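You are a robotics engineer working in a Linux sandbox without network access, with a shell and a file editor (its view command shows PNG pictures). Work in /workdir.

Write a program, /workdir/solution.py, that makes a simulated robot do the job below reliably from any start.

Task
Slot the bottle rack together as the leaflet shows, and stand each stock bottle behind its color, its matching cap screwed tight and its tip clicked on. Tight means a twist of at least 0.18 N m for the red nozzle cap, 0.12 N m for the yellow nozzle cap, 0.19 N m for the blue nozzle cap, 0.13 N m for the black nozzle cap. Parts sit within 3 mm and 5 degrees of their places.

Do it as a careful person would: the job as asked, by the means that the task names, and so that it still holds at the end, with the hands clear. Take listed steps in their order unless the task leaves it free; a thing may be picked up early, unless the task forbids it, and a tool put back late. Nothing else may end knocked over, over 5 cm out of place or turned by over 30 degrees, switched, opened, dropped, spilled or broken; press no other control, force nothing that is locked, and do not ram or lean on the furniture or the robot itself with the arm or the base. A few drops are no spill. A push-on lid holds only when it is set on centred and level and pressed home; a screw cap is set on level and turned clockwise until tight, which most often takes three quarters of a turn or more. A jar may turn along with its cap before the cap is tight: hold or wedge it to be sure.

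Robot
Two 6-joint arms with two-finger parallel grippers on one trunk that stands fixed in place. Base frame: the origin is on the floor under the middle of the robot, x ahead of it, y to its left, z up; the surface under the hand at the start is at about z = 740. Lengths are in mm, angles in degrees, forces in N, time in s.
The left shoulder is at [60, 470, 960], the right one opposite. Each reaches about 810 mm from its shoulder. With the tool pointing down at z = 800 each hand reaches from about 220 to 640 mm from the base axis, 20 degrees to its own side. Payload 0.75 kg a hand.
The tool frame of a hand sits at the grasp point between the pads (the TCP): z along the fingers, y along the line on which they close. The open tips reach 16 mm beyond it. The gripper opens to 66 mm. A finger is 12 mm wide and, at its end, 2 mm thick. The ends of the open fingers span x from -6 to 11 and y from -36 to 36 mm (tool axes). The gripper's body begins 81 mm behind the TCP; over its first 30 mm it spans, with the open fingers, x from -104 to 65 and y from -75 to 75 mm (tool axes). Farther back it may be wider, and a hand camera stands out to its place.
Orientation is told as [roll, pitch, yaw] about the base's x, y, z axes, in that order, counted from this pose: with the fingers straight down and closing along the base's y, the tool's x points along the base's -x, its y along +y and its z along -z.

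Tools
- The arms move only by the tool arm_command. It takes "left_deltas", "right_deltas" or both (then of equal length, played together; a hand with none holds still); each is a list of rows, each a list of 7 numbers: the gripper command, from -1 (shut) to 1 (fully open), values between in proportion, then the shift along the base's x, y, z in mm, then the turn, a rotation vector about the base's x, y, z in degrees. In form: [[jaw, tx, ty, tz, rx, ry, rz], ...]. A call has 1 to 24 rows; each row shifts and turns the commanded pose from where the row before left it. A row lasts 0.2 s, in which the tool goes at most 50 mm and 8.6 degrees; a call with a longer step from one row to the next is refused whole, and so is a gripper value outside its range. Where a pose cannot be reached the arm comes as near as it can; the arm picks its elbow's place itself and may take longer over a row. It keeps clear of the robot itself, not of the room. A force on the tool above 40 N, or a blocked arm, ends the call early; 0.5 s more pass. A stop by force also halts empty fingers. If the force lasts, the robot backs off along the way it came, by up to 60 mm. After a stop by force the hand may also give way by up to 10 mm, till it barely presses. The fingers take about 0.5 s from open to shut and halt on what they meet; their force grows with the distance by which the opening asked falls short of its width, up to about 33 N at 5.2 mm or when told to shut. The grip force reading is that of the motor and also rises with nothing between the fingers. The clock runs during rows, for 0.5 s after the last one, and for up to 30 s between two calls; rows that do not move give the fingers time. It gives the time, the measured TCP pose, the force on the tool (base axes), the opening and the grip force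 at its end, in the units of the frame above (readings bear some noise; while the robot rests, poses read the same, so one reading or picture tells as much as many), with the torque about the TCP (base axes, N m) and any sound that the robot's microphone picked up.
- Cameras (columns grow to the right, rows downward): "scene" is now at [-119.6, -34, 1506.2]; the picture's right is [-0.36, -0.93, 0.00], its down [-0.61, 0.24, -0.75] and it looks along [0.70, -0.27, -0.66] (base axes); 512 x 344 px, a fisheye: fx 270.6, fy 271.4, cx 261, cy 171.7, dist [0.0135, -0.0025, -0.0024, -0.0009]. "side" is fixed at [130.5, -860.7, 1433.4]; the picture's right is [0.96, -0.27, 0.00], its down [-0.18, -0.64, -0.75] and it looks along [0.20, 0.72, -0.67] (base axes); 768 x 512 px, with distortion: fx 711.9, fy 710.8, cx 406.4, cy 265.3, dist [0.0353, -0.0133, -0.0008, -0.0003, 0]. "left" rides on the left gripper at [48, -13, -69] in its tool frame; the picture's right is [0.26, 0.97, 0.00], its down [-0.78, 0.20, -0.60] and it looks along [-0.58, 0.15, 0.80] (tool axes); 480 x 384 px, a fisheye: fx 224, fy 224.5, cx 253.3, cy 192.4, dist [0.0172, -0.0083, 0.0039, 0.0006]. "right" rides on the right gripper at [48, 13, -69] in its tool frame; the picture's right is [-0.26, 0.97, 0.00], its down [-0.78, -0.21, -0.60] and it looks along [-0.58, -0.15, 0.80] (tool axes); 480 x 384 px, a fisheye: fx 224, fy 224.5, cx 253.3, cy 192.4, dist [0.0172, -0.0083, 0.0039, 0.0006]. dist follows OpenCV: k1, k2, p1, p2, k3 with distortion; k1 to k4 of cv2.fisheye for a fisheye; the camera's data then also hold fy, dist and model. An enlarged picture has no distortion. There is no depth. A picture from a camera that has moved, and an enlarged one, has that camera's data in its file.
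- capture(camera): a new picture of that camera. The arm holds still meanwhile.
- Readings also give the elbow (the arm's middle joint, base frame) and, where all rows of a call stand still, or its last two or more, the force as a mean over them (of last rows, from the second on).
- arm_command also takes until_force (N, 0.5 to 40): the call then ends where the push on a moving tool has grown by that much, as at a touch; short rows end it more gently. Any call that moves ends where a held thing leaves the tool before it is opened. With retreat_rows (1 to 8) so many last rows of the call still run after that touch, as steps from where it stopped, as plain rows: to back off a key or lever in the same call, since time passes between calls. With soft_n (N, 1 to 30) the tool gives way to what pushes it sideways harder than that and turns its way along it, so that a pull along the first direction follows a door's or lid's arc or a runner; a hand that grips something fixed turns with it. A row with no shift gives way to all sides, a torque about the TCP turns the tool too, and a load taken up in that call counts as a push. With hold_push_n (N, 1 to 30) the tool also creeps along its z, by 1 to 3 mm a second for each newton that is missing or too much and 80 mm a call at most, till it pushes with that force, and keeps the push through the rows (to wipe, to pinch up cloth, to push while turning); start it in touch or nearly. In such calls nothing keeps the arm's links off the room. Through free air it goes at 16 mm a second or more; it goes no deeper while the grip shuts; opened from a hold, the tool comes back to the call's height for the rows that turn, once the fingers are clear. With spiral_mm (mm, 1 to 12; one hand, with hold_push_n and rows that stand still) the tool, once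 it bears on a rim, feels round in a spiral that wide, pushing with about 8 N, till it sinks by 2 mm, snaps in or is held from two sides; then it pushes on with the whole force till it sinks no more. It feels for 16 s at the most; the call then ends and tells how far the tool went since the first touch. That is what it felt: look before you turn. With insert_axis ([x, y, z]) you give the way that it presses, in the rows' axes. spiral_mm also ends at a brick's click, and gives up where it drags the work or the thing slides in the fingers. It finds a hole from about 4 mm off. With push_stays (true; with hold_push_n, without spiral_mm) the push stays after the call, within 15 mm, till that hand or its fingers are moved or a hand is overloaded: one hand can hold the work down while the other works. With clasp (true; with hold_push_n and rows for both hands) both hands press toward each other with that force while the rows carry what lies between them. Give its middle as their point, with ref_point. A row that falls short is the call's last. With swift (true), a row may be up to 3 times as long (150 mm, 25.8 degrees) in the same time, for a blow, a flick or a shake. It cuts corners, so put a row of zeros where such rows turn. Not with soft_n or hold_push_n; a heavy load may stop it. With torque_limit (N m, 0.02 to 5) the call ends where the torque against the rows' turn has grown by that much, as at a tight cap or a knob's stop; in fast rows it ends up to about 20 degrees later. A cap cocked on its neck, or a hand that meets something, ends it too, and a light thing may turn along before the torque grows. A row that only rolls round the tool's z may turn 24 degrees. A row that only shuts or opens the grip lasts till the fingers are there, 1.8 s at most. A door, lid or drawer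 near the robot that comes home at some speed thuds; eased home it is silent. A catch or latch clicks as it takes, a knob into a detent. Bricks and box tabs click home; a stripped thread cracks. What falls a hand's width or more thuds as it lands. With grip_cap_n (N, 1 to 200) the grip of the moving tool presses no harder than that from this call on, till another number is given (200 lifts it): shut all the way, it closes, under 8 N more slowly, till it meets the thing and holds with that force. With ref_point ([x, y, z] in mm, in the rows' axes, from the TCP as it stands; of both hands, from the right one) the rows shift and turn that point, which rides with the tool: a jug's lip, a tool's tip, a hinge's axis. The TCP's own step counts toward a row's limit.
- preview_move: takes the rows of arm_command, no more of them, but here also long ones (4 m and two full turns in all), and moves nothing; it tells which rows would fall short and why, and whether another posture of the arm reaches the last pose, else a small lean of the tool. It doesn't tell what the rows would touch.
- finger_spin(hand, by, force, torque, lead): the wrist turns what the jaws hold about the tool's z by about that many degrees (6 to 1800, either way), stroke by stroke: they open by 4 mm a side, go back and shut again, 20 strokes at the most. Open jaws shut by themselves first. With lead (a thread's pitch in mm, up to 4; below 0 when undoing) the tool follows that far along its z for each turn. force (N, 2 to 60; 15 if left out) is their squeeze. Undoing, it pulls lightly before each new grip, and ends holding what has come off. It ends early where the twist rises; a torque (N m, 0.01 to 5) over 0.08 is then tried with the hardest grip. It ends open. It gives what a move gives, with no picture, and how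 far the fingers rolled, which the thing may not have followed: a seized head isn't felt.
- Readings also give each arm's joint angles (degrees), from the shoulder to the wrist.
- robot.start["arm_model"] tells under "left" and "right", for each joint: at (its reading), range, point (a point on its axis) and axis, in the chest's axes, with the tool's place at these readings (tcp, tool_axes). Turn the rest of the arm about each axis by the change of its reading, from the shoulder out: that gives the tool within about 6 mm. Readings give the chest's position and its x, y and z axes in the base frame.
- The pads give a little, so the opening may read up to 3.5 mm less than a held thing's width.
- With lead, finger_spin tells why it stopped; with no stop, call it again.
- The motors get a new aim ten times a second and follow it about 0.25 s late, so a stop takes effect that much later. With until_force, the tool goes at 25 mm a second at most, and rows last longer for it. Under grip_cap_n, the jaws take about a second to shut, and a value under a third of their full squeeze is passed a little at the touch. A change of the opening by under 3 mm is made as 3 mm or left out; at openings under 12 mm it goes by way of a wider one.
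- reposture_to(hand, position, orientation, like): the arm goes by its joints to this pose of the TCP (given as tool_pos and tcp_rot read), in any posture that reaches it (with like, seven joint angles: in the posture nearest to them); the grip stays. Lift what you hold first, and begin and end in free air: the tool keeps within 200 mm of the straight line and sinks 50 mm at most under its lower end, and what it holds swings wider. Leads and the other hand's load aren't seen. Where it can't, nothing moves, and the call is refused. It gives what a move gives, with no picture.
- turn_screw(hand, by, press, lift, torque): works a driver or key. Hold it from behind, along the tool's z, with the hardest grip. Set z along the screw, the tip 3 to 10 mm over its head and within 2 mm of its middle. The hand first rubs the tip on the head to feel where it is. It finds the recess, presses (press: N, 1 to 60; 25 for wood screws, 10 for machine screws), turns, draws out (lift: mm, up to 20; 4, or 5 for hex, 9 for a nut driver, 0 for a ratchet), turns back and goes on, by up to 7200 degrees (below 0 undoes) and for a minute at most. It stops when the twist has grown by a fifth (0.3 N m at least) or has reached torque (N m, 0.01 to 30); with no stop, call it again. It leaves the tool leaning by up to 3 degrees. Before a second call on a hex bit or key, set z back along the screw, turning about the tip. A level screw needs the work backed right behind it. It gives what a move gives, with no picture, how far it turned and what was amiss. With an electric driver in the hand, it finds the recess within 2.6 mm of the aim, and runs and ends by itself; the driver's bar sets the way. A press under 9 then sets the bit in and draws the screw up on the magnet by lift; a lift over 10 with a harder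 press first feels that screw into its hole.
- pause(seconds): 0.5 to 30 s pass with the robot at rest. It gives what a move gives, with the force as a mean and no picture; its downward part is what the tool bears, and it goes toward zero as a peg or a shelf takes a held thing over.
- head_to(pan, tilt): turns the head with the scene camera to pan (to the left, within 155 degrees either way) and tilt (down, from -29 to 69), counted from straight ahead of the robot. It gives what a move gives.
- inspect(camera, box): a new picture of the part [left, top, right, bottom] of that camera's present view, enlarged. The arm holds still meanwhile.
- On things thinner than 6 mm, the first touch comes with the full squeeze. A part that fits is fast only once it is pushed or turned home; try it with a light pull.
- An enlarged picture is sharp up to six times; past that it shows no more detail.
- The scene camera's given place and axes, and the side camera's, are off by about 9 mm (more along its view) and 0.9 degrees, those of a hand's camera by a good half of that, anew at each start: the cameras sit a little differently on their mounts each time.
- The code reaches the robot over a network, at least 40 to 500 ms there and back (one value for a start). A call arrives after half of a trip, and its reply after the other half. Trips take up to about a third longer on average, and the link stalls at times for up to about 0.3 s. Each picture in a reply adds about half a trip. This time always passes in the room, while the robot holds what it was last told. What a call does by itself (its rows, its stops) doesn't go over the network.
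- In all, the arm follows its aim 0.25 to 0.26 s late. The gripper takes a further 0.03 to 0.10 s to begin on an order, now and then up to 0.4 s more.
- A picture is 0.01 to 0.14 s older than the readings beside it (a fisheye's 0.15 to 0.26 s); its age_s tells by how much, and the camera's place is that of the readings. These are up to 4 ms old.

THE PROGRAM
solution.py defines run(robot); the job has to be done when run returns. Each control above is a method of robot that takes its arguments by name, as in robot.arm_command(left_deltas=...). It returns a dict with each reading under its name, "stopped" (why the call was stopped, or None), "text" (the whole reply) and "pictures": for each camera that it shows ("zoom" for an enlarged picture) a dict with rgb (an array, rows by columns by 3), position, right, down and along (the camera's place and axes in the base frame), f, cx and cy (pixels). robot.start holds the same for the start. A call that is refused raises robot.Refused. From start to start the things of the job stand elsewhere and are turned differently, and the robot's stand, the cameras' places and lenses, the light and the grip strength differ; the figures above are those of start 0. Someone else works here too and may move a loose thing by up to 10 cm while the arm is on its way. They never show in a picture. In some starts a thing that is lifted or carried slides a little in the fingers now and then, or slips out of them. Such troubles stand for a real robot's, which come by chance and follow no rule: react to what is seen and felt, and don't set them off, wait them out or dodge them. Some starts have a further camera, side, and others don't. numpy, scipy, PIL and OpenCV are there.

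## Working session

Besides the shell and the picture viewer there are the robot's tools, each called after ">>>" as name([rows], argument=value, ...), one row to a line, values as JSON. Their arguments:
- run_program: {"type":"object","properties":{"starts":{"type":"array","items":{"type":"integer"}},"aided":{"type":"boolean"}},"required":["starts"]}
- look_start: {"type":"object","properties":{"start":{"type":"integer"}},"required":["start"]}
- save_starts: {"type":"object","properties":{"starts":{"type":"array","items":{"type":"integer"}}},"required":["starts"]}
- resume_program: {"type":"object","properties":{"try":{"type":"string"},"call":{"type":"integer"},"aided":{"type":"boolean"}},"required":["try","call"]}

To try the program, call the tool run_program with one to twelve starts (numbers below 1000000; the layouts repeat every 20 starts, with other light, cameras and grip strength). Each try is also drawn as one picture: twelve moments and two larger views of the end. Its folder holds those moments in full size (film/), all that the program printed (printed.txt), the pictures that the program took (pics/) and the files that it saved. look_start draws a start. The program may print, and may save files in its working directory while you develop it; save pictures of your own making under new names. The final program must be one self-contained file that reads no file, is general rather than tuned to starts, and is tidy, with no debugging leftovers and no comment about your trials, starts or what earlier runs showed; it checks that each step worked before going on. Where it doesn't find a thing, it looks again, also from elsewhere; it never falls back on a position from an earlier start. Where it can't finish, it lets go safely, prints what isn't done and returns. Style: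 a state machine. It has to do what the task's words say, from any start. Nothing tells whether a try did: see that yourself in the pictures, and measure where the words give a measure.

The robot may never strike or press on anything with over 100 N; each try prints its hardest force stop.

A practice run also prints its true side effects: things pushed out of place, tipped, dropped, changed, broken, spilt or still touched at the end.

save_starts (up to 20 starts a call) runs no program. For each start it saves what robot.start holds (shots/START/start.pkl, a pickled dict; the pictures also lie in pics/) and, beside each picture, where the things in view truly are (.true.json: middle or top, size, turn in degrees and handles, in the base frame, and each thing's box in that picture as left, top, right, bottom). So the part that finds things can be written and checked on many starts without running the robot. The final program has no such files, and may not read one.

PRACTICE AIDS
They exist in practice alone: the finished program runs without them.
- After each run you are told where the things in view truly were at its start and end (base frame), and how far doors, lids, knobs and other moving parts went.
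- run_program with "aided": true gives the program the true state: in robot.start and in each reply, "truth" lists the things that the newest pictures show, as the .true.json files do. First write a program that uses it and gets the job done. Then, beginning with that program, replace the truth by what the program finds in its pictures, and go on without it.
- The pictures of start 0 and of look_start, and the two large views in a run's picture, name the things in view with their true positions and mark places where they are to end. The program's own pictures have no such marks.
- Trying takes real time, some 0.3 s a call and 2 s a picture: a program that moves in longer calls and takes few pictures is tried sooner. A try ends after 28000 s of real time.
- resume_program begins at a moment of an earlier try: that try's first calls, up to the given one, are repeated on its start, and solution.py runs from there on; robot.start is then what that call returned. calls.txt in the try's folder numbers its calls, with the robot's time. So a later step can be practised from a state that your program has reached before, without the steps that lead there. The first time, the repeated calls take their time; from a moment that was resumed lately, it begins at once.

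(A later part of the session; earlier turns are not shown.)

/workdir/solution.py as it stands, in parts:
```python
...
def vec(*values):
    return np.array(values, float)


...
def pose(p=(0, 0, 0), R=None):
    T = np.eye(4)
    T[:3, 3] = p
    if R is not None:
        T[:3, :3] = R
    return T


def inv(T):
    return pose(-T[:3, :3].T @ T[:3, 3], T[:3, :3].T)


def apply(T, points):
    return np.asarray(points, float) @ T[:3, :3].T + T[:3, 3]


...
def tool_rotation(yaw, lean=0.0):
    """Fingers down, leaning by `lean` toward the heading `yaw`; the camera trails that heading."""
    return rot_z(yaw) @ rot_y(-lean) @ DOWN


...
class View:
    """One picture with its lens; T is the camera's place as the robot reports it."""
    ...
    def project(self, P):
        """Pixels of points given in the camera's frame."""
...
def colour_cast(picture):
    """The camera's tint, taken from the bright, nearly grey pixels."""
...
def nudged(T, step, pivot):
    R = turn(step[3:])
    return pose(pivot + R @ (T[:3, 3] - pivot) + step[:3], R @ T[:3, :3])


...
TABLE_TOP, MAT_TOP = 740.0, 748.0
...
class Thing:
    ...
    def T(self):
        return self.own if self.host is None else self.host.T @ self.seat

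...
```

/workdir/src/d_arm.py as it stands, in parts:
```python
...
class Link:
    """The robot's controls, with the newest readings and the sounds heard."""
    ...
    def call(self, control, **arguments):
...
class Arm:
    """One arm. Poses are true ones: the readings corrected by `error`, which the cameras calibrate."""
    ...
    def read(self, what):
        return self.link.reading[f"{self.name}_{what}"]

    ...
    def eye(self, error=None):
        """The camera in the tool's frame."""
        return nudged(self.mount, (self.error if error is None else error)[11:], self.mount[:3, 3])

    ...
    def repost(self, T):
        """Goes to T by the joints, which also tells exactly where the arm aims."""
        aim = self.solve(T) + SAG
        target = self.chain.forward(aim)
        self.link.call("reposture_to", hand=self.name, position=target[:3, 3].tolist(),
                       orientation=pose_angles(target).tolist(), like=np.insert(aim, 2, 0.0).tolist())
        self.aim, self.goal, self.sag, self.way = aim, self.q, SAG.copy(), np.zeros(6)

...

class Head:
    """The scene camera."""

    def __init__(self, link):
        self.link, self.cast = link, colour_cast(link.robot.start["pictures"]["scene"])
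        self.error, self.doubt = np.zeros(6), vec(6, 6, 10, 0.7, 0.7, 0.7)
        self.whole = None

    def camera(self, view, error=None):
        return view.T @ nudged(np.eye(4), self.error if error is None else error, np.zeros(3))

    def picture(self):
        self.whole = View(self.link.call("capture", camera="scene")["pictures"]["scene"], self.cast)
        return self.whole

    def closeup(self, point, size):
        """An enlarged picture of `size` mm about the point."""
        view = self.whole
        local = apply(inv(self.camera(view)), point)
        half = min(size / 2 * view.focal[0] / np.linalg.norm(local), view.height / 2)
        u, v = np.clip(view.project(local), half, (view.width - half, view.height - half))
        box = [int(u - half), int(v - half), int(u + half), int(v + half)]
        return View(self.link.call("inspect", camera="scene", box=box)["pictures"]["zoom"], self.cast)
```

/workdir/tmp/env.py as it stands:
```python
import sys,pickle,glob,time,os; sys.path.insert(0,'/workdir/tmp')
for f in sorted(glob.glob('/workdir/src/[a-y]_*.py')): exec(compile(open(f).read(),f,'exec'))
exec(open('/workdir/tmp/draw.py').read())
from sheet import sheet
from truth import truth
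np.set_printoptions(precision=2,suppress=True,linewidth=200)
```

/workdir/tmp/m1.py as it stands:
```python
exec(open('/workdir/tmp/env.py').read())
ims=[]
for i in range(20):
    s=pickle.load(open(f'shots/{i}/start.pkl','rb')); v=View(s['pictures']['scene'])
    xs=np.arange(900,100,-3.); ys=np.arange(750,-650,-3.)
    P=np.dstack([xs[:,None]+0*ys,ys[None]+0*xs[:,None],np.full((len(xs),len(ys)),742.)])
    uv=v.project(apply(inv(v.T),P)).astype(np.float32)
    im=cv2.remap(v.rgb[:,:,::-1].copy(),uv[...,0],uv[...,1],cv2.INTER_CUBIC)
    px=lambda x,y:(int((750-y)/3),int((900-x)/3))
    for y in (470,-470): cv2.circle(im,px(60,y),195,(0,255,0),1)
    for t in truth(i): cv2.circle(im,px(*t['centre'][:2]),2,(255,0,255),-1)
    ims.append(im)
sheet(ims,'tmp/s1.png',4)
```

>>> run_program(starts=[20,13,11], aided=true)

```text
start 20: the program ran to its end; ended at 363 s after 226 calls; force stops 7, the hardest at 52 N; side effects: none; picture: runs/015_start20/film.png
truly, at the start (base frame, mm): bottle rack base middle [397.0, -34.0, 771.0], turned -54.0 degrees; labeled front rail middle [409.0, 375.0, 773.0], turned 1.0 degrees; slotted divider middle [336.0, 303.0, 774.0], turned -89.0 degrees; slotted divider middle [337.0, 248.0, 774.0], turned -89.0 degrees; slotted divider middle [338.0, 193.0, 774.0], turned -89.0 degrees; slotted divider middle [486.0, 282.0, 774.0], turned -89.0 degrees; slotted divider middle [488.0, 227.0, 774.0], turned -89.0 degrees; red stock bottle middle [500.0, -289.0, 801.0], turned -85.0 degrees; yellow stock bottle middle [415.0, -297.0, 801.0], turned -85.0 degrees; blue stock bottle middle [509.0, -388.0, 801.0], turned -85.0 degrees; black stock bottle middle [422.0, -387.0, 801.0], turned 175.0 degrees;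 red nozzle cap middle [322.0, -325.0, 765.0], turned -85.0 degrees; red nozzle tip middle [254.0, -452.0, 757.0], turned -85.0 degrees; yellow nozzle cap middle [333.0, -445.0, 765.0], turned -85.0 degrees; yellow nozzle tip middle [248.0, -392.0, 757.0], turned -85.0 degrees; blue nozzle cap middle [317.0, -265.0, 765.0], turned -85.0 degrees
truly, at the end (base frame, mm): bottle rack base middle [397.0, -34.0, 771.0], turned -54.0 degrees; labeled front rail middle [409.0, 375.0, 773.0], turned 1.0 degrees; slotted divider middle [336.0, 303.0, 774.0], turned -89.0 degrees; slotted divider middle [337.0, 248.0, 774.0], turned -89.0 degrees; slotted divider middle [338.0, 193.0, 774.0], turned -89.0 degrees; slotted divider middle [486.0, 282.0, 774.0], turned -89.0 degrees; slotted divider middle [488.0, 227.0, 774.0], turned -89.0 degrees; red stock bottle middle [606.0, -302.0, 763.0], turned -108.0 degrees; yellow stock bottle middle [437.0, -257.0, 771.0], turned 122.0 degrees; blue stock bottle middle [613.0, -405.0, 764.0], turned -99.0 degrees; black stock bottle middle [487.0, -283.0, 772.0], turned -45.0 degrees; red nozzle cap middle [323.0, -337.0, 765.0], turned -102.0 degrees; red nozzle tip middle [254.0, -452.0, 757.0], turned -85.0 degrees; yellow nozzle cap middle [487.0, -225.0, 771.0], turned -56.0 degrees; yellow nozzle tip middle [210.0, -208.0, 746.0], turned 18.0 degrees; blue nozzle cap middle [305.0, -221.0, 762.0], turned -102.0 degrees
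 [-2.23  0.14  0.18 -0.02 -0.02  0.02] | held ag 0.00 n81 d [-1.97 -0.11 -0.53  0.27  0.12  0.  ] sd [0.63 0.49 0.8  0.84 0.88 0.1 ]
near blue bottle ag 0.17 n70 moved [-4.44 -1.18 -0.04  0.16 -0.09  0.03] | held ag 0.00 n70 d [-0.09 -0.1  -0.23  0.09  0.07  0.  ] sd [0.71 0.6  0.81 0.88 0.92 0.09]
  on [  -1.16    0.32  -16.53    0.23    0.07 -138.74    0.33] [0.9, -0.2, 2.9] 0.05 0.0 
  turn [-25.47 -10.09 -43.75   3.59   0.97 -99.58   0.74] [0.2, -0.4, 2.3] 0.1 0.0 
  turn [-37.82 -10.92 -45.45   3.59   1.22 -59.42   0.58] [3.9, 0.1, 0.9] 0.09 0.0 
  turn [-47.41  -5.04 -46.41   3.57   1.76 -19.04   0.2 ] [3.8, -0.1, 1.6] 0.08 0.0 
  turn [-51.42   6.54 -47.08   4.     2.28  21.37  -0.21] [2.3, -0.5, -1.2] 0.09 0.0 
  turn [-48.4   15.8  -47.97   4.57   2.34  61.69  -0.53] [-3.3, -1.1, -0.7] 0.07 0.0 
  turn [-38.26  19.18 -47.34   5.02   2.5  101.86  -0.7 ] [-8.8, -2.8, -0.1] 0.11 0.0 
  turn [-27.18  17.44 -47.78   5.2    1.93 141.06   0.1 ] [-5.3, -1.3, 1.2] 0.18 0.0 
  regrip [ -27.51   -4.22  -52.64    5.71    2.21 -139.22    0.38] [-7.5, -0.6, 0.3] -0.08 0.0 
  turn [ -49.74  -14.35  -73.8     8.1     2.88 -100.37    1.05] [2.7, -0.2, 3.4] 0.07 0.0 
  turn [-62.11 -15.32 -74.78   8.04   3.1  -60.3    0.98] [0.9, 0.6, 1.2] 0.12 0.0 
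  turn [-71.84  -9.86 -75.65   8.09   3.44 -20.16   0.84] [5.6, 1.4, -0.3] 0.09 0.0 
  turn [-75.15  -1.12 -75.71   8.38   4.09  20.52   0.16] [1.8, -0.1, -0.8] 0.07 0.0 
  turn [-71.97   9.84 -76.18   8.92   4.27  60.77  -0.08] [-7.6, -2.6, 1.9] 0.11 0.0 
  turn [-62.32  14.38 -77.87   9.32   4.37 101.15  -0.47] [-7.2, -1.8, 0.4] 0.14 0.0 
  turn [-51.4   12.14 -79.34   9.82   4.   140.85  -0.17] [-8.5, -1.9, 1.5] 0.09 0.0 
  regrip [ -50.34   -8.66  -83.1    10.25    4.21 -139.78    0.46] [-6.3, -0.5, 1.1] -0.05 0.0 
  turn [ -69.21  -17.86 -101.1    11.88    4.62 -101.28    1.4 ] [1.3, 1.9, 3.1] 0.1 0.0 
  turn [ -80.6   -19.33 -100.62   11.63    4.76  -61.27    1.4 ] [2.9, 1.8, 0.7] 0.08 0.0 
  turn [-89.85 -14.22 -99.99  11.62   5.31 -20.31   0.44] [-0.1, -1.1, 0.7] 0.07 0.0 
  turn [ -94.21   -4.8  -101.5    11.78    5.89   20.12    0.  ] [4.9, 0.2, -0.3] 0.07 0.0 
  turn [ -91.87    3.5  -102.68   12.55    6.28   60.17   -0.04] [-5.3, -1.8, 1.6] 0.13 0.0 
  turn [ -83.6     8.72 -104.93   13.08    6.15  100.44   -0.31] [-5.4, -1.8, 2.5] 0.12 0.0 
  turn [ -72.41    6.6  -106.25   13.37    5.93  140.19   -0.06] [-7.1, -2.6, 2.6] 0.15 0.0 
capped blue bottle ag 0.00 n102 moved [-0.55  0.37 -0.18 -0.15  0.11  0.  ]

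start 13: the program ran to its end; ended at 277 s after 153 calls; force stops 1, the hardest at 42 N; side effects: rack bottle yellow is still touched; picture: runs/015_start13/film.png
truly, at the start (base frame, mm): bottle rack base middle [344.0, -10.0, 771.0], turned 37.0 degrees; labeled front rail middle [375.0, 411.0, 773.0], turned -2.0 degrees; slotted divider middle [298.0, 344.0, 774.0], turned -92.0 degrees; slotted divider middle [296.0, 289.0, 774.0], turned -92.0 degrees; slotted divider middle [294.0, 234.0, 774.0], turned -92.0 degrees; slotted divider middle [447.0, 314.0, 774.0], turned -92.0 degrees; slotted divider middle [445.0, 259.0, 774.0], turned -92.0 degrees; red stock bottle middle [510.0, -235.0, 801.0], turned -88.0 degrees; yellow stock bottle middle [425.0, -239.0, 801.0], turned -88.0 degrees; blue stock bottle middle [514.0, -335.0, 801.0], turned -88.0 degrees; black stock bottle middle [429.0, -339.0, 801.0], turned -88.0 degrees; red nozzle cap middle [331.0, -262.0, 765.0], turned -88.0 degrees; red nozzle tip middle [255.0, -385.0, 757.0], turned -88.0 degrees; yellow nozzle cap middle [335.0, -382.0, 765.0], turned -88.0 degrees; yellow nozzle tip middle [253.0, -325.0, 757.0], turned -88.0 degrees; blue nozzle cap middle [329.0, -202.0, 765.0], turned -88.0 degrees
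truly, at the end (base frame, mm): bottle rack base middle [344.0, -10.0, 771.0], turned 37.0 degrees; labeled front rail middle [375.0, 411.0, 773.0], turned -2.0 degrees; slotted divider middle [298.0, 344.0, 774.0], turned -92.0 degrees; slotted divider middle [296.0, 289.0, 774.0], turned -92.0 degrees; slotted divider middle [294.0, 234.0, 774.0], turned -92.0 degrees; slotted divider middle [447.0, 314.0, 774.0], turned -92.0 degrees; slotted divider middle [445.0, 259.0, 774.0], turned -92.0 degrees; red stock bottle middle [488.0, -294.0, 771.0], turned -32.0 degrees; yellow stock bottle middle [321.0, -227.0, 771.0], turned -101.0 degrees; blue stock bottle middle [516.0, -336.0, 801.0], turned -88.0 degrees; black stock bottle middle [318.0, -316.0, 771.0], turned 115.0 degrees; red nozzle cap middle [328.0, -270.0, 765.0], turned -86.0 degrees; red nozzle tip middle [255.0, -385.0, 757.0], turned -88.0 degrees; yellow nozzle cap middle [261.0, -215.0, 771.0], turned 79.0 degrees; yellow nozzle tip middle [416.0, -251.0, 757.0], turned -93.0 degrees; blue nozzle cap middle [326.0, -190.0, 765.0], turned -86.0 degrees
bottle ag 0.00 n31 moved [-0.06 -0.34 -0.11  0.01  0.05  0.  ] | held ag 0.83 n106 d [-0.02 -0.03  0.11  0.    0.23 -0.  ] sd [0.15 0.14 0.27 0.37 0.39 0.01]
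  on [  -0.19   -0.72  -14.67    0.06   -0.   -141.19   -0.16] [-0.9, 0.5, 2.2] -0.08 31.5 
  turn [ -15.04   -7.6   -35.66    3.57    1.26 -102.04    0.56] [0.7, 0.4, 3.6] 0.14 31.5 
  turn [-18.05  -8.96 -36.31   3.97   1.16 -62.1    0.61] [-1.2, 0.4, 2.5] 0.13 31.5 
  turn [-21.69  -8.95 -36.56   4.6    1.1  -22.12   0.64] [-3.1, -0.9, 1.2] 0.15 31.5 
  turn [-21.77  -7.14 -36.77   4.35   0.92  18.38   0.14] [-0.3, -0.4, 1.6] 0.07 31.5 
  turn [-21.32  -4.8  -37.02   4.22   0.58  58.03   0.49] [-1.4, -0.4, 1.5] 0.15 31.5 
  turn [-19.87  -3.64 -37.26   4.02   0.55  98.13   0.38] [-1.0, -1.4, 1.6] 0.09 31.5 
  turn [-17.72  -3.88 -37.5    3.85   0.62 137.89   0.63] [-1.5, 0.2, 1.3] 0.14 31.5 
  regrip [ -15.45   -8.84  -40.27    3.86    1.11 -141.28   -0.2 ] [1.3, 1.7, 2.3] -0.03 0.0 
  turn [ -28.85  -16.5   -58.91    6.87    2.2  -102.13    0.55] [-0.5, 0.0, 1.6] 0.19 0.0 
  turn [-31.26 -17.37 -59.93   7.27   2.17 -62.37   0.79] [0.8, 0.3, 1.8] 0.17 0.0 
  turn [-34.61 -16.83 -60.29   7.67   2.02 -21.92   0.34] [-1.0, -1.4, 0.7] 0.15 0.0 
  turn [-35.61 -14.63 -60.33   7.68   1.66  17.93   0.49] [-0.1, 0.5, 1.4] 0.12 0.0 
  turn [-34.06 -12.26 -60.7    7.22   1.41  57.99   0.43] [3.8, 2.1, 0.9] 0.12 0.0 
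  turn [-33.41 -11.73 -61.05   7.25   1.5   97.91   0.51] [-0.7, -0.6, 2.1] 0.09 0.0 
  turn [-30.79 -11.56 -61.5    6.89   1.42 137.56   0.86] [0.9, 0.2, 0.9] 0.1 0.0 
  regrip [ -28.14  -17.78  -64.43    6.85    2.03 -141.73    0.16] [-0.6, 0.7, 2.8] 0.07 0.0 
  turn [ -36.43  -30.12  -81.31    8.87    2.88 -102.26    0.24] [0.8, 1.0, 2.2] 0.16 0.0 
  turn [-41.27 -28.18 -82.51   9.44   2.74 -62.6    0.58] [2.5, 0.5, 1.7] 0.14 0.0 
  turn [-44.42 -26.97 -82.49   9.97   2.52 -22.54   0.52] [0.7, 0.6, 0.8] 0.06 0.0 
  turn [-45.31 -25.4  -82.54   9.94   2.33  17.9    0.07] [-1.1, -0.4, 2.3] 0.05 0.0 
  turn [-44.83 -22.9  -82.91   9.8    2.07  57.72   0.25] [1.0, -0.3, 1.2] 0.08 0.0 
  turn [-43.94 -21.88 -83.05   9.73   2.04  97.22   0.76] [-1.7, -1.1, 0.9] 0.14 0.0 
  turn [-42.45 -22.39 -83.3    9.69   2.22 137.58   0.4 ] [-2.5, -1.9, 1.8] 0.08 0.0 
capped black bottle ag 0.09 n98 moved [ 0.52  1.79 -0.17  0.01 -0.    0.  ]
CAP red 20 269.0
pre red cap ag 0.16 n73 moved [ 2.01  1.5   0.27 -0.07 -0.    0.  ]
CAP blue 20 272.9
pre blue cap ag 0.15 n74 moved [-1.27  0.48  0.04  0.    0.01  0.  ]

start 11: the program ran to its end; ended at 472 s after 315 calls; force stops 0; side effects: none; picture: runs/015_start11/film.png
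truly, at the start (base frame, mm): bottle rack base middle [434.0, 42.0, 771.0], turned 132.0 degrees; labeled front rail middle [361.0, 494.0, 773.0], turned 5.0 degrees; slotted divider middle [292.0, 419.0, 774.0], turned -85.0 degrees; slotted divider middle [296.0, 364.0, 774.0], turned -85.0 degrees; slotted divider middle [301.0, 309.0, 774.0], turned -85.0 degrees; slotted divider middle [443.0, 406.0, 774.0], turned -85.0 degrees; slotted divider middle [448.0, 351.0, 774.0], turned -85.0 degrees; red stock bottle middle [509.0, -197.0, 801.0], turned -84.0 degrees; yellow stock bottle middle [424.0, -206.0, 801.0], turned -84.0 degrees; blue stock bottle middle [520.0, -296.0, 801.0], turned -84.0 degrees; black stock bottle middle [435.0, -306.0, 801.0], turned -84.0 degrees; red nozzle cap middle [323.0, -245.0, 765.0], turned -140.0 degrees; red nozzle tip middle [266.0, -365.0, 757.0], turned -84.0 degrees; yellow nozzle cap middle [345.0, -356.0, 765.0], turned -84.0 degrees; yellow nozzle tip middle [259.0, -305.0, 757.0], turned -84.0 degrees; blue nozzle cap middle [325.0, -177.0, 765.0], turned -84.0 degrees
truly, at the end (base frame, mm): bottle rack base middle [434.0, 42.0, 771.0], turned 132.0 degrees; labeled front rail middle [361.0, 494.0, 773.0], turned 5.0 degrees; slotted divider middle [292.0, 419.0, 774.0], turned -85.0 degrees; slotted divider middle [296.0, 364.0, 774.0], turned -85.0 degrees; slotted divider middle [301.0, 309.0, 774.0], turned -85.0 degrees; slotted divider middle [443.0, 406.0, 774.0], turned -85.0 degrees; slotted divider middle [448.0, 351.0, 774.0], turned -85.0 degrees; red stock bottle middle [646.0, -136.0, 764.0], turned 55.0 degrees; yellow stock bottle middle [444.0, -94.0, 764.0], turned -94.0 degrees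; blue stock bottle middle [766.0, -227.0, 764.0], turned 39.0 degrees; black stock bottle middle [430.0, -312.0, 801.0], turned -95.0 degrees; red nozzle cap middle [637.0, -329.0, 751.0], turned -33.0 degrees; red nozzle tip middle [495.0, -206.0, 757.0], turned -76.0 degrees; yellow nozzle cap middle [505.0, -98.0, 763.0], turned 86.0 degrees; yellow nozzle tip middle [414.0, -213.0, 757.0], turned -89.0 degrees; blue nozzle cap middle [537.0, -285.0, 759.0], turned 85.0 degrees
le ag 0.12 n34 moved [-4.13  3.53  0.33 -0.05 -0.06  0.  ] | held ag 0.75 n109 d [-0.18 -0.13 -0.07 -0.26  0.19 -0.  ] sd [0.13 0.14 0.25 0.4  0.37 0.01]
near blue bottle ag 0.00 n31 moved [ 0.   -0.   -0.33  0.05  0.06  0.  ] | held ag 0.79 n109 d [ 0.03 -0.01 -0.02 -0.09  0.11  0.  ] sd [0.13 0.14 0.24 0.39 0.35 0.01]
  on [   0.48    1.14  -11.75   -0.3    -0.27 -139.75   -0.13] [0.9, 0.4, 3.6] -0.07 31.7 
  turn [  -7.09   -2.98  -22.65    1.31    0.17 -100.66    0.74] [-1.5, -1.2, 1.8] 0.11 31.7 
  turn [-10.74  -3.74 -24.29   1.52   0.03 -60.46   0.54] [1.3, -1.1, 1.5] 0.1 31.7 
  turn [-13.63  -2.35 -24.43   1.52  -0.21 -20.38   0.46] [-3.9, -2.3, 1.0] 0.11 31.7 
  turn [-14.99   0.64 -24.6    1.44  -0.49  19.7    0.39] [0.9, 0.3, 1.0] 0.12 31.7 
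  turn [-14.52   4.15 -24.51   1.27  -0.6   59.73   0.35] [-5.4, -2.4, 1.0] 0.14 31.7 
  turn [-12.93   4.88 -25.29   1.33  -0.22  99.71   0.38] [-3.5, -1.8, 0.3] 0.11 31.7 
  turn [ -9.26   4.49 -25.38   1.04   0.09 139.97   0.12] [-4.0, -1.5, 1.2] 0.08 31.7 
  regrip [  -7.79   -1.1   -26.33    1.41    0.75 -139.77   -0.14] [-3.7, -2.8, 0.5] -0.01 0.0 
  turn [ -13.66   -5.69  -35.29    2.73    1.31 -100.48    0.54] [-2.1, -1.9, 1.5] 0.14 0.0 
  turn [-17.46  -6.24 -36.34   3.18   1.14 -60.61   0.67] [0.3, -0.1, 1.8] 0.08 0.0 
  turn [-21.29  -5.06 -37.72   3.27   0.86 -20.49   0.55] [3.9, 1.0, 0.9] 0.05 0.0 
  turn [-23.55  -2.32 -37.59   3.39   0.7   19.57   0.49] [-2.9, -2.6, 0.2] 0.08 0.0 
  turn [-22.87   0.6  -37.8    3.12   0.63  59.9    0.16] [-3.0, -2.0, 2.0] 0.1 0.0 
  turn [-20.51   2.42 -37.98   2.96   0.76  99.78   0.28] [-4.8, -1.8, -0.4] 0.15 0.0 
  turn [-16.38   2.51 -38.51   2.43   0.85 139.48   0.58] [1.2, 0.3, 1.3] 0.07 0.0 
  regrip [ -14.26   -3.49  -38.55    2.82    1.55 -139.78   -0.16] [-2.0, -1.2, 2.7] -0.15 0.0 
  turn [ -19.62   -8.1   -45.82    4.07    2.17 -100.3     0.35] [1.8, 0.8, 2.7] 0.06 0.0 
  turn [-23.49  -9.34 -46.48   4.4    1.98 -60.31   0.36] [0.7, 0.3, 0.9] 0.07 0.0 
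  turn [-27.53  -7.45 -46.83   4.63   1.61 -20.66   0.71] [0.7, 0.4, 1.5] 0.09 0.0 
  turn [-29.5   -4.79 -47.09   4.75   1.39  19.34   0.7 ] [-4.4, -3.7, 1.3] 0.06 0.0 
  turn [-28.43  -1.98 -48.15   4.45   1.27  59.41   0.63] [-4.4, -1.4, 1.1] 0.11 0.0 
  turn [-25.94  -0.13 -48.51   4.15   1.37  99.39   0.66] [-3.5, -2.8, 0.7] 0.13 0.0 
  turn [-22.5   -0.71 -48.85   3.92   1.77 139.65   0.4 ] [-1.5, -1.2, 1.5] 0.06 0.0 
capped blue bottle ag 0.06 n102 moved [-2.63  2.2   0.03  0.    0.08  0.  ]
```

```bash
cd /workdir; for s in 20 13 11; do echo == $s; grep -n "" runs/015_start$s/printed.txt | sed -n '7,36p' | cut -c1-210; done
```

```text
== 20
7:CAP yellow 20 31.8
8:pre yellow cap ag 0.83 n75 moved [ 0.5  -0.19 -0.97 -0.08  0.02 -0.  ]
9:pre2 yellow cap ag 0.86 n93 moved [-0.3  -0.2   0.65  0.16  0.   -0.  ]
10:opening 31.3 33.4
11:hover yellow bottle ag 0.76 n46 moved [ 0.29  0.21  0.64 -0.16 -0.28 -0.  ] | held ag 0.73 n98 d [ 0.22  0.01 -0.7  -1.64  0.51  0.  ] sd [0.19 0.16 0.29 0.39 0.43 0.01]
12:near yellow bottle ag 0.64 n39 moved [ 0.09  0.04 -0.46  0.17  0.21  0.  ] | held ag 0.77 n98 d [-0.07 -0.04 -0.04 -0.03 -0.06  0.  ] sd [0.18 0.16 0.28 0.38 0.4  0.01]
13:  on [   0.86   -0.71   -6.26   -0.45   -0.29 -141.56   -0.23] [-1.5, -0.8, 14.1] -0.04 31.3 
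14:  turn [   0.57   -1.96   -6.21    0.33   -1.02 -102.28    0.45] [3.0, 1.5, 16.5] 0.18 31.1 
15:  turn [ -1.3   -3.39  -7.05   0.82  -1.95 -62.1    0.27] [4.9, 2.0, 17.5] 0.12 31.1 
16:  turn [ -3.7   -4.46  -7.75   0.8   -2.99 -22.62   0.79] [1.5, -0.4, 17.4] 0.19 31.1 
17:  turn [-4.64 -3.72 -8.38 -0.03 -3.73 17.81  0.36] [4.7, 0.6, 19.3] 0.15 31.1 
18:  turn [-5.31 -1.97 -8.91 -0.96 -3.55 57.72  0.46] [2.4, -0.1, 16.7] 0.16 31.1 
19:  turn [-4.1  -0.52 -9.57 -1.57 -2.86 97.22  0.95] [2.0, -0.6, 16.7] 0.2 31.1 
20:  turn [ -2.23  -0.79 -10.19  -1.64  -1.66 137.49   0.68] [4.5, 0.9, 16.4] 0.14 31.1 
21:  regrip [  -1.91   -6.85  -12.08    0.25   -0.37 -142.      0.17] [2.2, 1.1, 1.3] 0.02 31.1 
22:  turn [  -2.62   -9.65  -13.01    1.06   -0.87 -102.69    0.42] [1.8, -0.1, 19.6] 0.21 31.1 
23:  turn [ -5.08 -14.31 -13.56   1.91  -1.83 -63.14   0.87] [5.3, -0.6, 16.9] 0.16 31.1 
24:  turn [ -8.41 -14.12 -13.91   1.86  -2.88 -22.78   0.51] [2.3, -0.6, 18.2] 0.18 31.1 
25:  turn [ -9.04 -11.34 -13.82   0.82  -3.65  17.36   0.37] [1.7, -0.9, 17.3] 0.13 31.1 
26:  turn [ -7.16 -13.84 -14.14  -0.4   -3.34  57.07   0.66] [5.6, -1.9, 18.3] 0.22 31.1 
27:  turn [ -8.46  -6.79 -14.42  -1.    -2.88  97.39   0.34] [1.2, -0.5, 17.5] 0.17 31.1 
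28:  turn [ -4.59  -4.04 -14.27  -1.72  -2.05 136.98   0.75] [3.9, 1.0, 15.1] 0.26 31.1 
29:  regrip [  -3.78  -11.88  -14.87    0.17   -0.66 -142.33    0.05] [-1.2, 0.4, 4.8] 0.03 32.0 
30:  turn [  -1.8   -19.52  -15.07    0.64   -1.16 -103.36    0.77] [7.5, 1.0, 18.1] 0.18 31.9 
31:  turn [ -5.36 -19.96 -15.33   1.35  -2.22 -63.23   0.63] [1.1, -1.7, 18.9] 0.17 31.9 
32:  turn [ -3.67 -22.66 -14.74   0.37  -3.07 -23.53   0.94] [5.5, -0.8, 17.7] 0.26 32.0 
33:  turn [ -4.38 -27.62 -14.57  -0.17  -3.11  16.97   0.43] [6.3, -3.2, 20.0] 0.27 32.0 
34:  turn [ -7.65 -28.24 -14.55  -0.41  -3.09  56.24   1.17] [1.2, -6.9, 24.8] 0.3 32.0 
35:  turn [-10.92 -20.7  -14.65  -0.64  -2.84  96.5    0.9 ] [-0.3, -4.7, 28.1] 0.24 32.0 
36:  turn [-10.52 -12.84 -14.15  -1.11  -2.01 137.29   0.12] [-3.0, -2.9, 25.8] 0.14 32.0 
== 13
7:CAP yellow hold 35.9
8:pre yellow cap ag 0.71 n77 moved [ 1.07 -0.71 -1.3  -0.    0.22 -0.  ]
9:pre2 yellow cap ag 0.73 n93 moved [-0.36  0.26  0.14 -0.17 -0.04  0.01]
10:opening 31.7 30.9
11:hover yellow bottle ag 0.79 n34 moved [ 0.86  0.74  0.46  0.04 -0.19 -0.01] | held ag 0.72 n103 d [ 0.59 -0.09  0.37 -0.14  0.85  0.  ] sd [0.16 0.14 0.27 0.38 0.4  0.01]
12:near yellow bottle ag 0.67 n33 moved [-0.24  0.17 -0.33 -0.07  0.26 -0.  ] | held ag 0.63 n102 d [-0.11  0.01  0.14 -0.22  0.06 -0.  ] sd [0.17 0.14 0.29 0.38 0.43 0.01]
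13:  on [   2.59   -0.32   -7.75   -0.57   -0.07 -141.33   -0.32] [2.1, 1.0, 12.6] -0.14 31.7 
14:  hold [   3.63    0.51  -10.13   -1.27   -1.5    -1.71 -139.95] [-1.7, -1.6, 21.7] 0.08 31.2 
15:  hold [   7.54    4.79  -12.79   -1.73   -2.19  137.93 -279.59] [0.2, -0.9, 23.4] 0.1 31.2 
16:  open [   4.79    2.88  -24.19   -0.95   -1.53  138.39 -280.04] [2.1, 0.2, 8.4] 0.07 44.5 
17:  regrip [   1.58   -4.26  -33.03    0.06    0.47 -140.58   -1.08] [-0.8, -1.2, 1.5] -0.14 0.0 
18:  hold [  -3.71  -12.28 -109.8     2.07    1.69   -0.01 -141.65] [-0.7, -0.8, 4.4] 0.1 0.0 
19:  hold [   7.16    3.48 -110.07   -0.27   -1.82  137.22 -278.87] [1.2, 0.4, 20.1] 0.16 0.0 
20:  open [  -3.26    8.71 -109.4     0.83   -1.69  138.13 -279.79] [-11.4, -1.8, 27.9] -0.1 42.1 
21:  regrip [  -1.41    1.44 -109.92   -0.17    0.09 -139.53   -2.13] [1.3, 1.1, 0.6] 0.02 6.0 stopped in row 1 (right hand): the force on the tool passed its limit at 42 N (the readings are from after the stop
22:  hold [  -7.71    3.51 -109.87    2.1     0.62    0.49 -142.14] [-7.7, -5.1, 20.8] 0.16 0.0 
23:  hold [   4.28   17.02 -109.79   -0.83   -3.06  138.62 -280.27] [-2.1, 0.4, 20.1] 0.05 0.0 
24:  open [  -7.22   22.66 -109.53    0.53   -2.82  138.78 -280.44] [-7.8, 1.5, 27.5] -0.12 42.1 
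25:capped yellow bottle ag 0.00 n100 moved [ 0.93 -3.42 -0.19  0.04 -0.08 -0.  ]
26:pre yellow tip ag 1.00 n15 moved [ 0.82  0.7  -0.13 -0.02  0.01  0.  ]
27:pre2 yellow tip ag 1.00 n23 moved [-0.54  0.11  0.19  0.04  0.08  0.01]
28:opening 11.7 30.6
29:tiphover yellow bottle ag 0.00 n66 moved [ 1.64 -1.07  0.17  0.    0.01 -0.01] | held ag 0.29 n17 d [ 0.39 -0.16 -0.61  0.03  0.16  0.  ] sd [0.53 0.33 0.79 0.95 0.96 0.02]
30:tipnear yellow bottle ag 0.00 n75 moved [ 0.45 -1.9  -0.04  0.01 -0.01 -0.01] | held ag 0.18 n17 d [ 0.21 -0.05 -0.29  0.02  0.12  0.  ] sd [0.52 0.32 0.78 0.95 0.95 0.01]
31:  over [ 0.82 -0.3  24.96 -0.19  0.08 -1.63 -0.66] [8.8, 5.6, -0.5] -0.07 11.7 
32:  in [ 0.85  0.61 14.31  0.03 -0.1  -2.21 -0.24] [1.4, 0.6, 3.4] -0.04 11.7 
33:  in [ 0.39  0.47  7.5   0.01 -0.08 -2.23 -0.23] [1.9, 0.6, 3.0] -0.01 11.7 
34:  press 5 [-1.57  0.16  2.67  0.53  0.05 -2.38 -0.41] [1.5, 0.7, 3.1] -0.07 11.7 
35:  press 10 [-3.76 -1.1  -1.47  1.06  0.32 -2.53 -0.26] [0.7, 0.7, 2.5] -0.05 11.7 
36:  press 15 [-6.68 -2.83 -6.89  1.88  0.9  -2.46 -0.32] [-0.1, -1.1, 2.0] -0.11 11.7 
== 11
7:CAP yellow hold 31.4
8:pre yellow cap ag 0.78 n79 moved [ 0.56 -0.93 -0.91  0.05  0.09 -0.  ]
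9:pre2 yellow cap ag 0.83 n100 moved [-0.16  0.02 -0.01 -0.25  0.07  0.  ]
10:opening 31.3 32.7
11:hover yellow bottle ag 0.90 n40 moved [ 0.51  0.06  0.44 -0.06 -0.32 -0.  ] | held ag 0.75 n106 d [ 0.01 -0.03  0.66 -0.41  0.81  0.  ] sd [0.14 0.13 0.23 0.34 0.35 0.01]
12:near yellow bottle ag 0.60 n35 moved [-0.16  0.1  -0.39  0.11  0.26  0.  ] | held ag 0.74 n106 d [ 0.01 -0.03 -0.02  0.02  0.05  0.  ] sd [0.14 0.13 0.23 0.34 0.35 0.01]
13:  on [   0.65   -0.12   -6.6    -0.29   -0.18 -140.76   -0.52] [0.5, 2.8, 13.5] -0.1 31.3 
14:  hold [   1.94    0.64   -8.52   -0.61   -1.28   -1.47 -139.81] [-3.8, -4.2, 21.7] 0.12 31.3 
15:  hold [   5.51    4.96  -10.82   -1.23   -2.55  137.87 -279.15] [2.4, 1.1, 22.6] 0.13 31.3 
16:  open [   6.45    5.61  -10.18   -1.61   -2.77  138.21 -279.49] [4.3, 3.1, 0.6] -0.03 44.3 
17:  regrip [   1.75   -4.37  -30.33   -1.95    2.29 -136.96   -4.32] [-1.1, -0.8, 1.5] -0.03 0.0 
18:  hold [   4.78   -0.22  -62.77   -2.02    1.56    3.11 -144.39] [-4.4, -2.4, 21.8] 0.2 0.0 
19:  hold [   9.69    9.31  -61.79   -3.63   -1.3   141.29 -282.57] [4.6, 4.2, 20.2] 0.22 0.0 
20:  open [  -0.54   19.54  -63.68   -3.     -1.37  141.92 -283.2 ] [-2.4, 6.0, 19.5] -0.05 43.6 
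21:  regrip [   0.54   -5.21  -83.89   -1.95    2.43 -139.72   -1.56] [0.5, 1.9, 0.0] -0.05 0.0 
22:  hold [  -4.25   -8.47 -108.13    0.32    3.36    0.38 -141.66] [-11.5, -6.2, 21.0] 0.15 0.0 
23:  hold [  -2.65   -1.89 -108.11   -0.3     0.98  138.21 -279.49] [-6.2, -3.6, 20.5] 0.2 0.0 
24:  open [  -3.14   -1.03 -107.9    -0.24    0.77  138.25 -279.53] [2.8, 1.0, -0.8] -0.02 43.9 
25:capped yellow bottle ag 0.00 n98 moved [ 4.45  4.88  0.14 -0.06  0.07  0.  ]
26:pre yellow tip ag 1.00 n18 moved [1.18 0.64 0.03 0.   0.05 0.  ]
27:pre2 yellow tip ag 1.00 n24 moved [-0.4  -0.01  0.07 -0.06  0.04  0.  ]
28:opening 11.5 32.8
29:tiphover yellow bottle ag 0.00 n73 moved [-1.01  0.29 -0.22  0.   -0.02  0.  ] | held ag 0.15 n13 d [-0.05 -0.1  -0.19  0.09 -0.06  0.  ] sd [0.63 0.31 0.96 0.95 0.99 0.02]
30:tipnear yellow bottle ag 0.00 n76 moved [-1.23  0.19 -0.01  0.   -0.    0.  ] | held ag 0.30 n10 d [-0.26 -0.08 -0.22  0.05 -0.09  0.  ] sd [0.55 0.31 0.93 0.96 0.98 0.01]
31:  over [-1.44 -2.2  21.98  0.41  0.2  -0.45 -0.04] [0.3, 0.5, 1.1] -0.08 11.5 
32:  in [ 0.63 -1.4  17.28  0.03  0.04 -0.52  0.04] [0.2, 0.4, 3.5] -0.1 11.5 
33:  in [ 0.09 -1.64  9.09 -0.06 -0.01 -0.49  0.01] [0.2, 1.1, 3.5] -0.06 11.5 
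34:  press 5 [-2.67 -3.88  5.91  0.42  0.35 -0.6  -0.09] [-0.2, 1.4, 2.7] -0.1 11.5 
35:  press 10 [-4.36 -5.45  0.84  0.98  0.77 -0.62 -0.07] [-0.5, 0.6, 1.7] -0.11 11.5 
36:  press 15 [-6.34 -7.01 -4.52  1.54  1.19 -0.62 -0.07] [0.9, 1.1, 2.8] -0.09 11.5 
```

```bash
cd /workdir; python3 tmp/m1.py
```

```text
(no output)
```

View /workdir/tmp/s1.png

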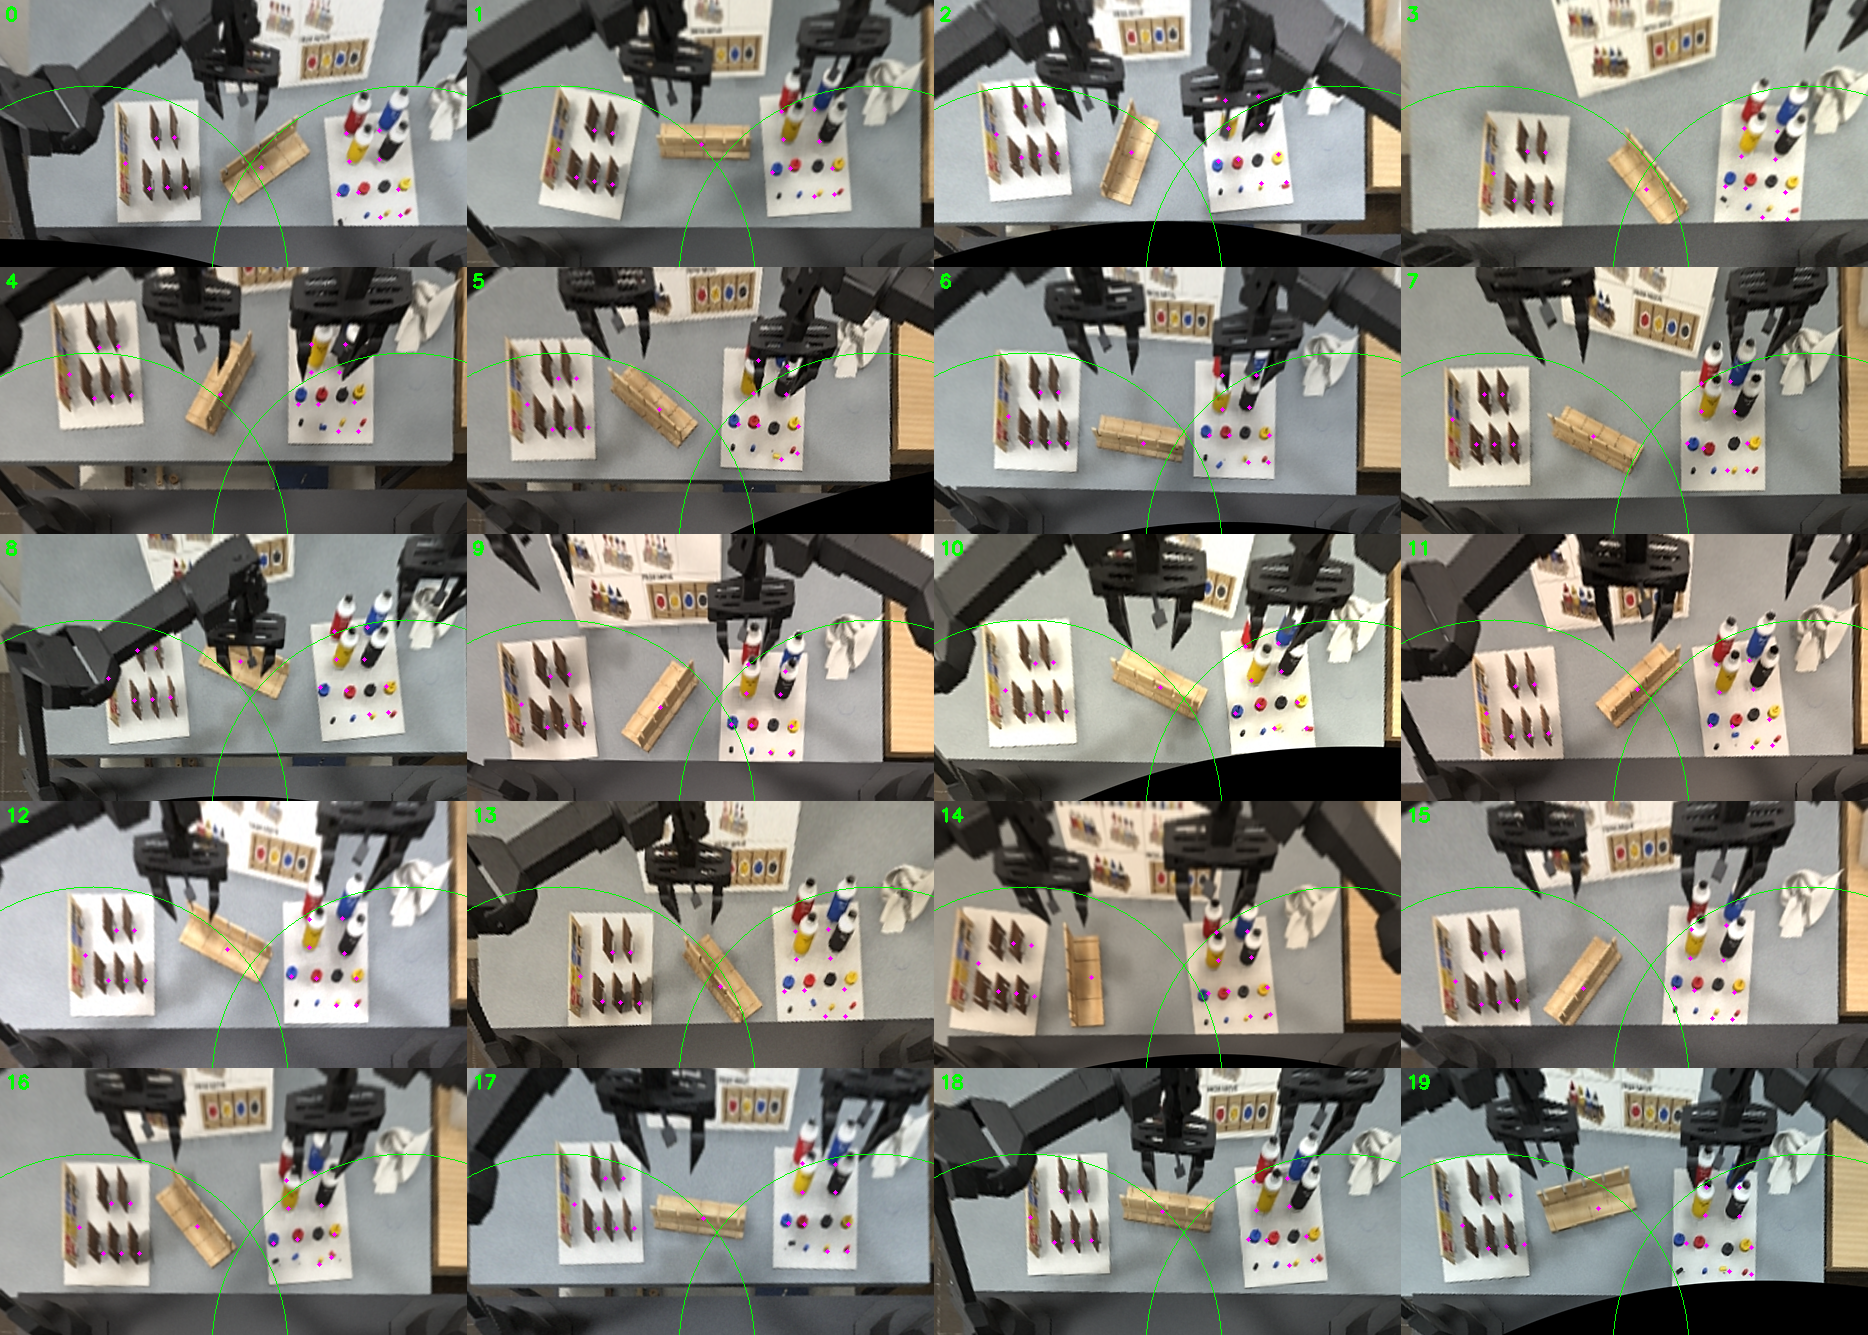

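```bash
cd /workdir; python3 - <<'E'
s=open('src/d_arm.py').read()
a=s.index('class Head:')
s=s[:a]+'''class Head:
    """The scene camera."""

    def __init__(self, link):
        self.link, self.cast = link, colour_cast(link.robot.start["pictures"]["scene"])
        self.error, self.doubt = np.zeros(6), vec(6, 6, 10, 0.7, 0.7, 0.7)

    def camera(self, view, error=None):
        return view.T @ nudged(np.eye(4), self.error if error is None else error, np.zeros(3))

    def panorama(self, low, high, tilt=52.0, focal=850.0, tile=(170, 114)):
        """Enlarged pictures of the table between two corners, joined into one view."""
        self.link.call("head_to", pan=5.0, tilt=tilt)
        whole = View(self.link.call("capture", camera="scene")["pictures"]["scene"])
        corners = np.array([(x, y, z) for x in np.linspace(low[0], high[0], 5) for y in np.linspace(low[1], high[1], 5)
                            for z in (TABLE_TOP, TABLE_TOP + 120)])
        local = apply(inv(whole.T), corners)
        uv = np.clip(whole.project(local), 0, (whole.width, whole.height))
        flat = local[:, :2] / local[:, 2:] * focal
        origin, size = flat.min(0), np.ptp(flat, axis=0).astype(int)
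        rays = np.dstack([*np.meshgrid(*[(origin[k] + np.arange(size[k])) / focal for k in (0, 1)]), np.ones(size[::-1])])
        rgb, depth = np.zeros((*size[::-1], 3), np.uint8), np.zeros(size[::-1], np.float32)
        counts = np.ceil(np.ptp(uv, axis=0) / (0.9 * np.array(tile))).astype(int)
        for cell in np.ndindex(*counts):
            middle = uv.min(0) + np.ptp(uv, axis=0) * (np.array(cell) + 0.5) / counts
            corner = np.clip(middle - np.array(tile) / 2, 0, vec(whole.width, whole.height) - tile).astype(int)
            part = self.link.call("inspect", camera="scene", box=[*corner.tolist(), *(corner + tile).tolist()])
            part = View(part["pictures"]["zoom"])
            at = part.project(rays @ (whole.T[:3, :3].T @ part.T[:3, :3])).astype(np.float32)
            inside = np.minimum(at, (part.width - 1, part.height - 1) - at).min(-1)
            rgb[inside > depth] = cv2.remap(part.rgb, at[..., 0], at[..., 1], cv2.INTER_CUBIC)[inside > depth]
            depth = np.maximum(depth, inside)
        right, down, along = whole.T[:3, :3].T
        return View({"rgb": rgb, "position": whole.T[:3, 3], "right": right, "down": down, "along": along,
                     "f": focal, "cx": -origin[0], "cy": -origin[1]}, self.cast)
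'''
open('src/d_arm.py','w').write(s)
E
cat > exp/e10.py <<'E'
import pickle
def run(robot):
    link=Link(robot); L=Arm(link,'left'); R=Arm(link,'right'); H=Head(link)
    L.repost(pose((200,760,1100),tool_rotation(40))); R.repost(pose((200,-760,1100),tool_rotation(-40)))
    v=H.panorama((170,-560),(780,760))
    r,d,a=v.T[:3,:3].T
    pickle.dump(dict(rgb=v.rgb,position=v.T[:3,3],right=r,down=d,along=a,f=v.focal[0],cx=v.centre[0],cy=v.centre[1],cast=H.cast),open('pano.pkl','wb'))
E
cat src/[a-e]_*.py exp/e10.py > solution.py
```

```text
(no output)
```

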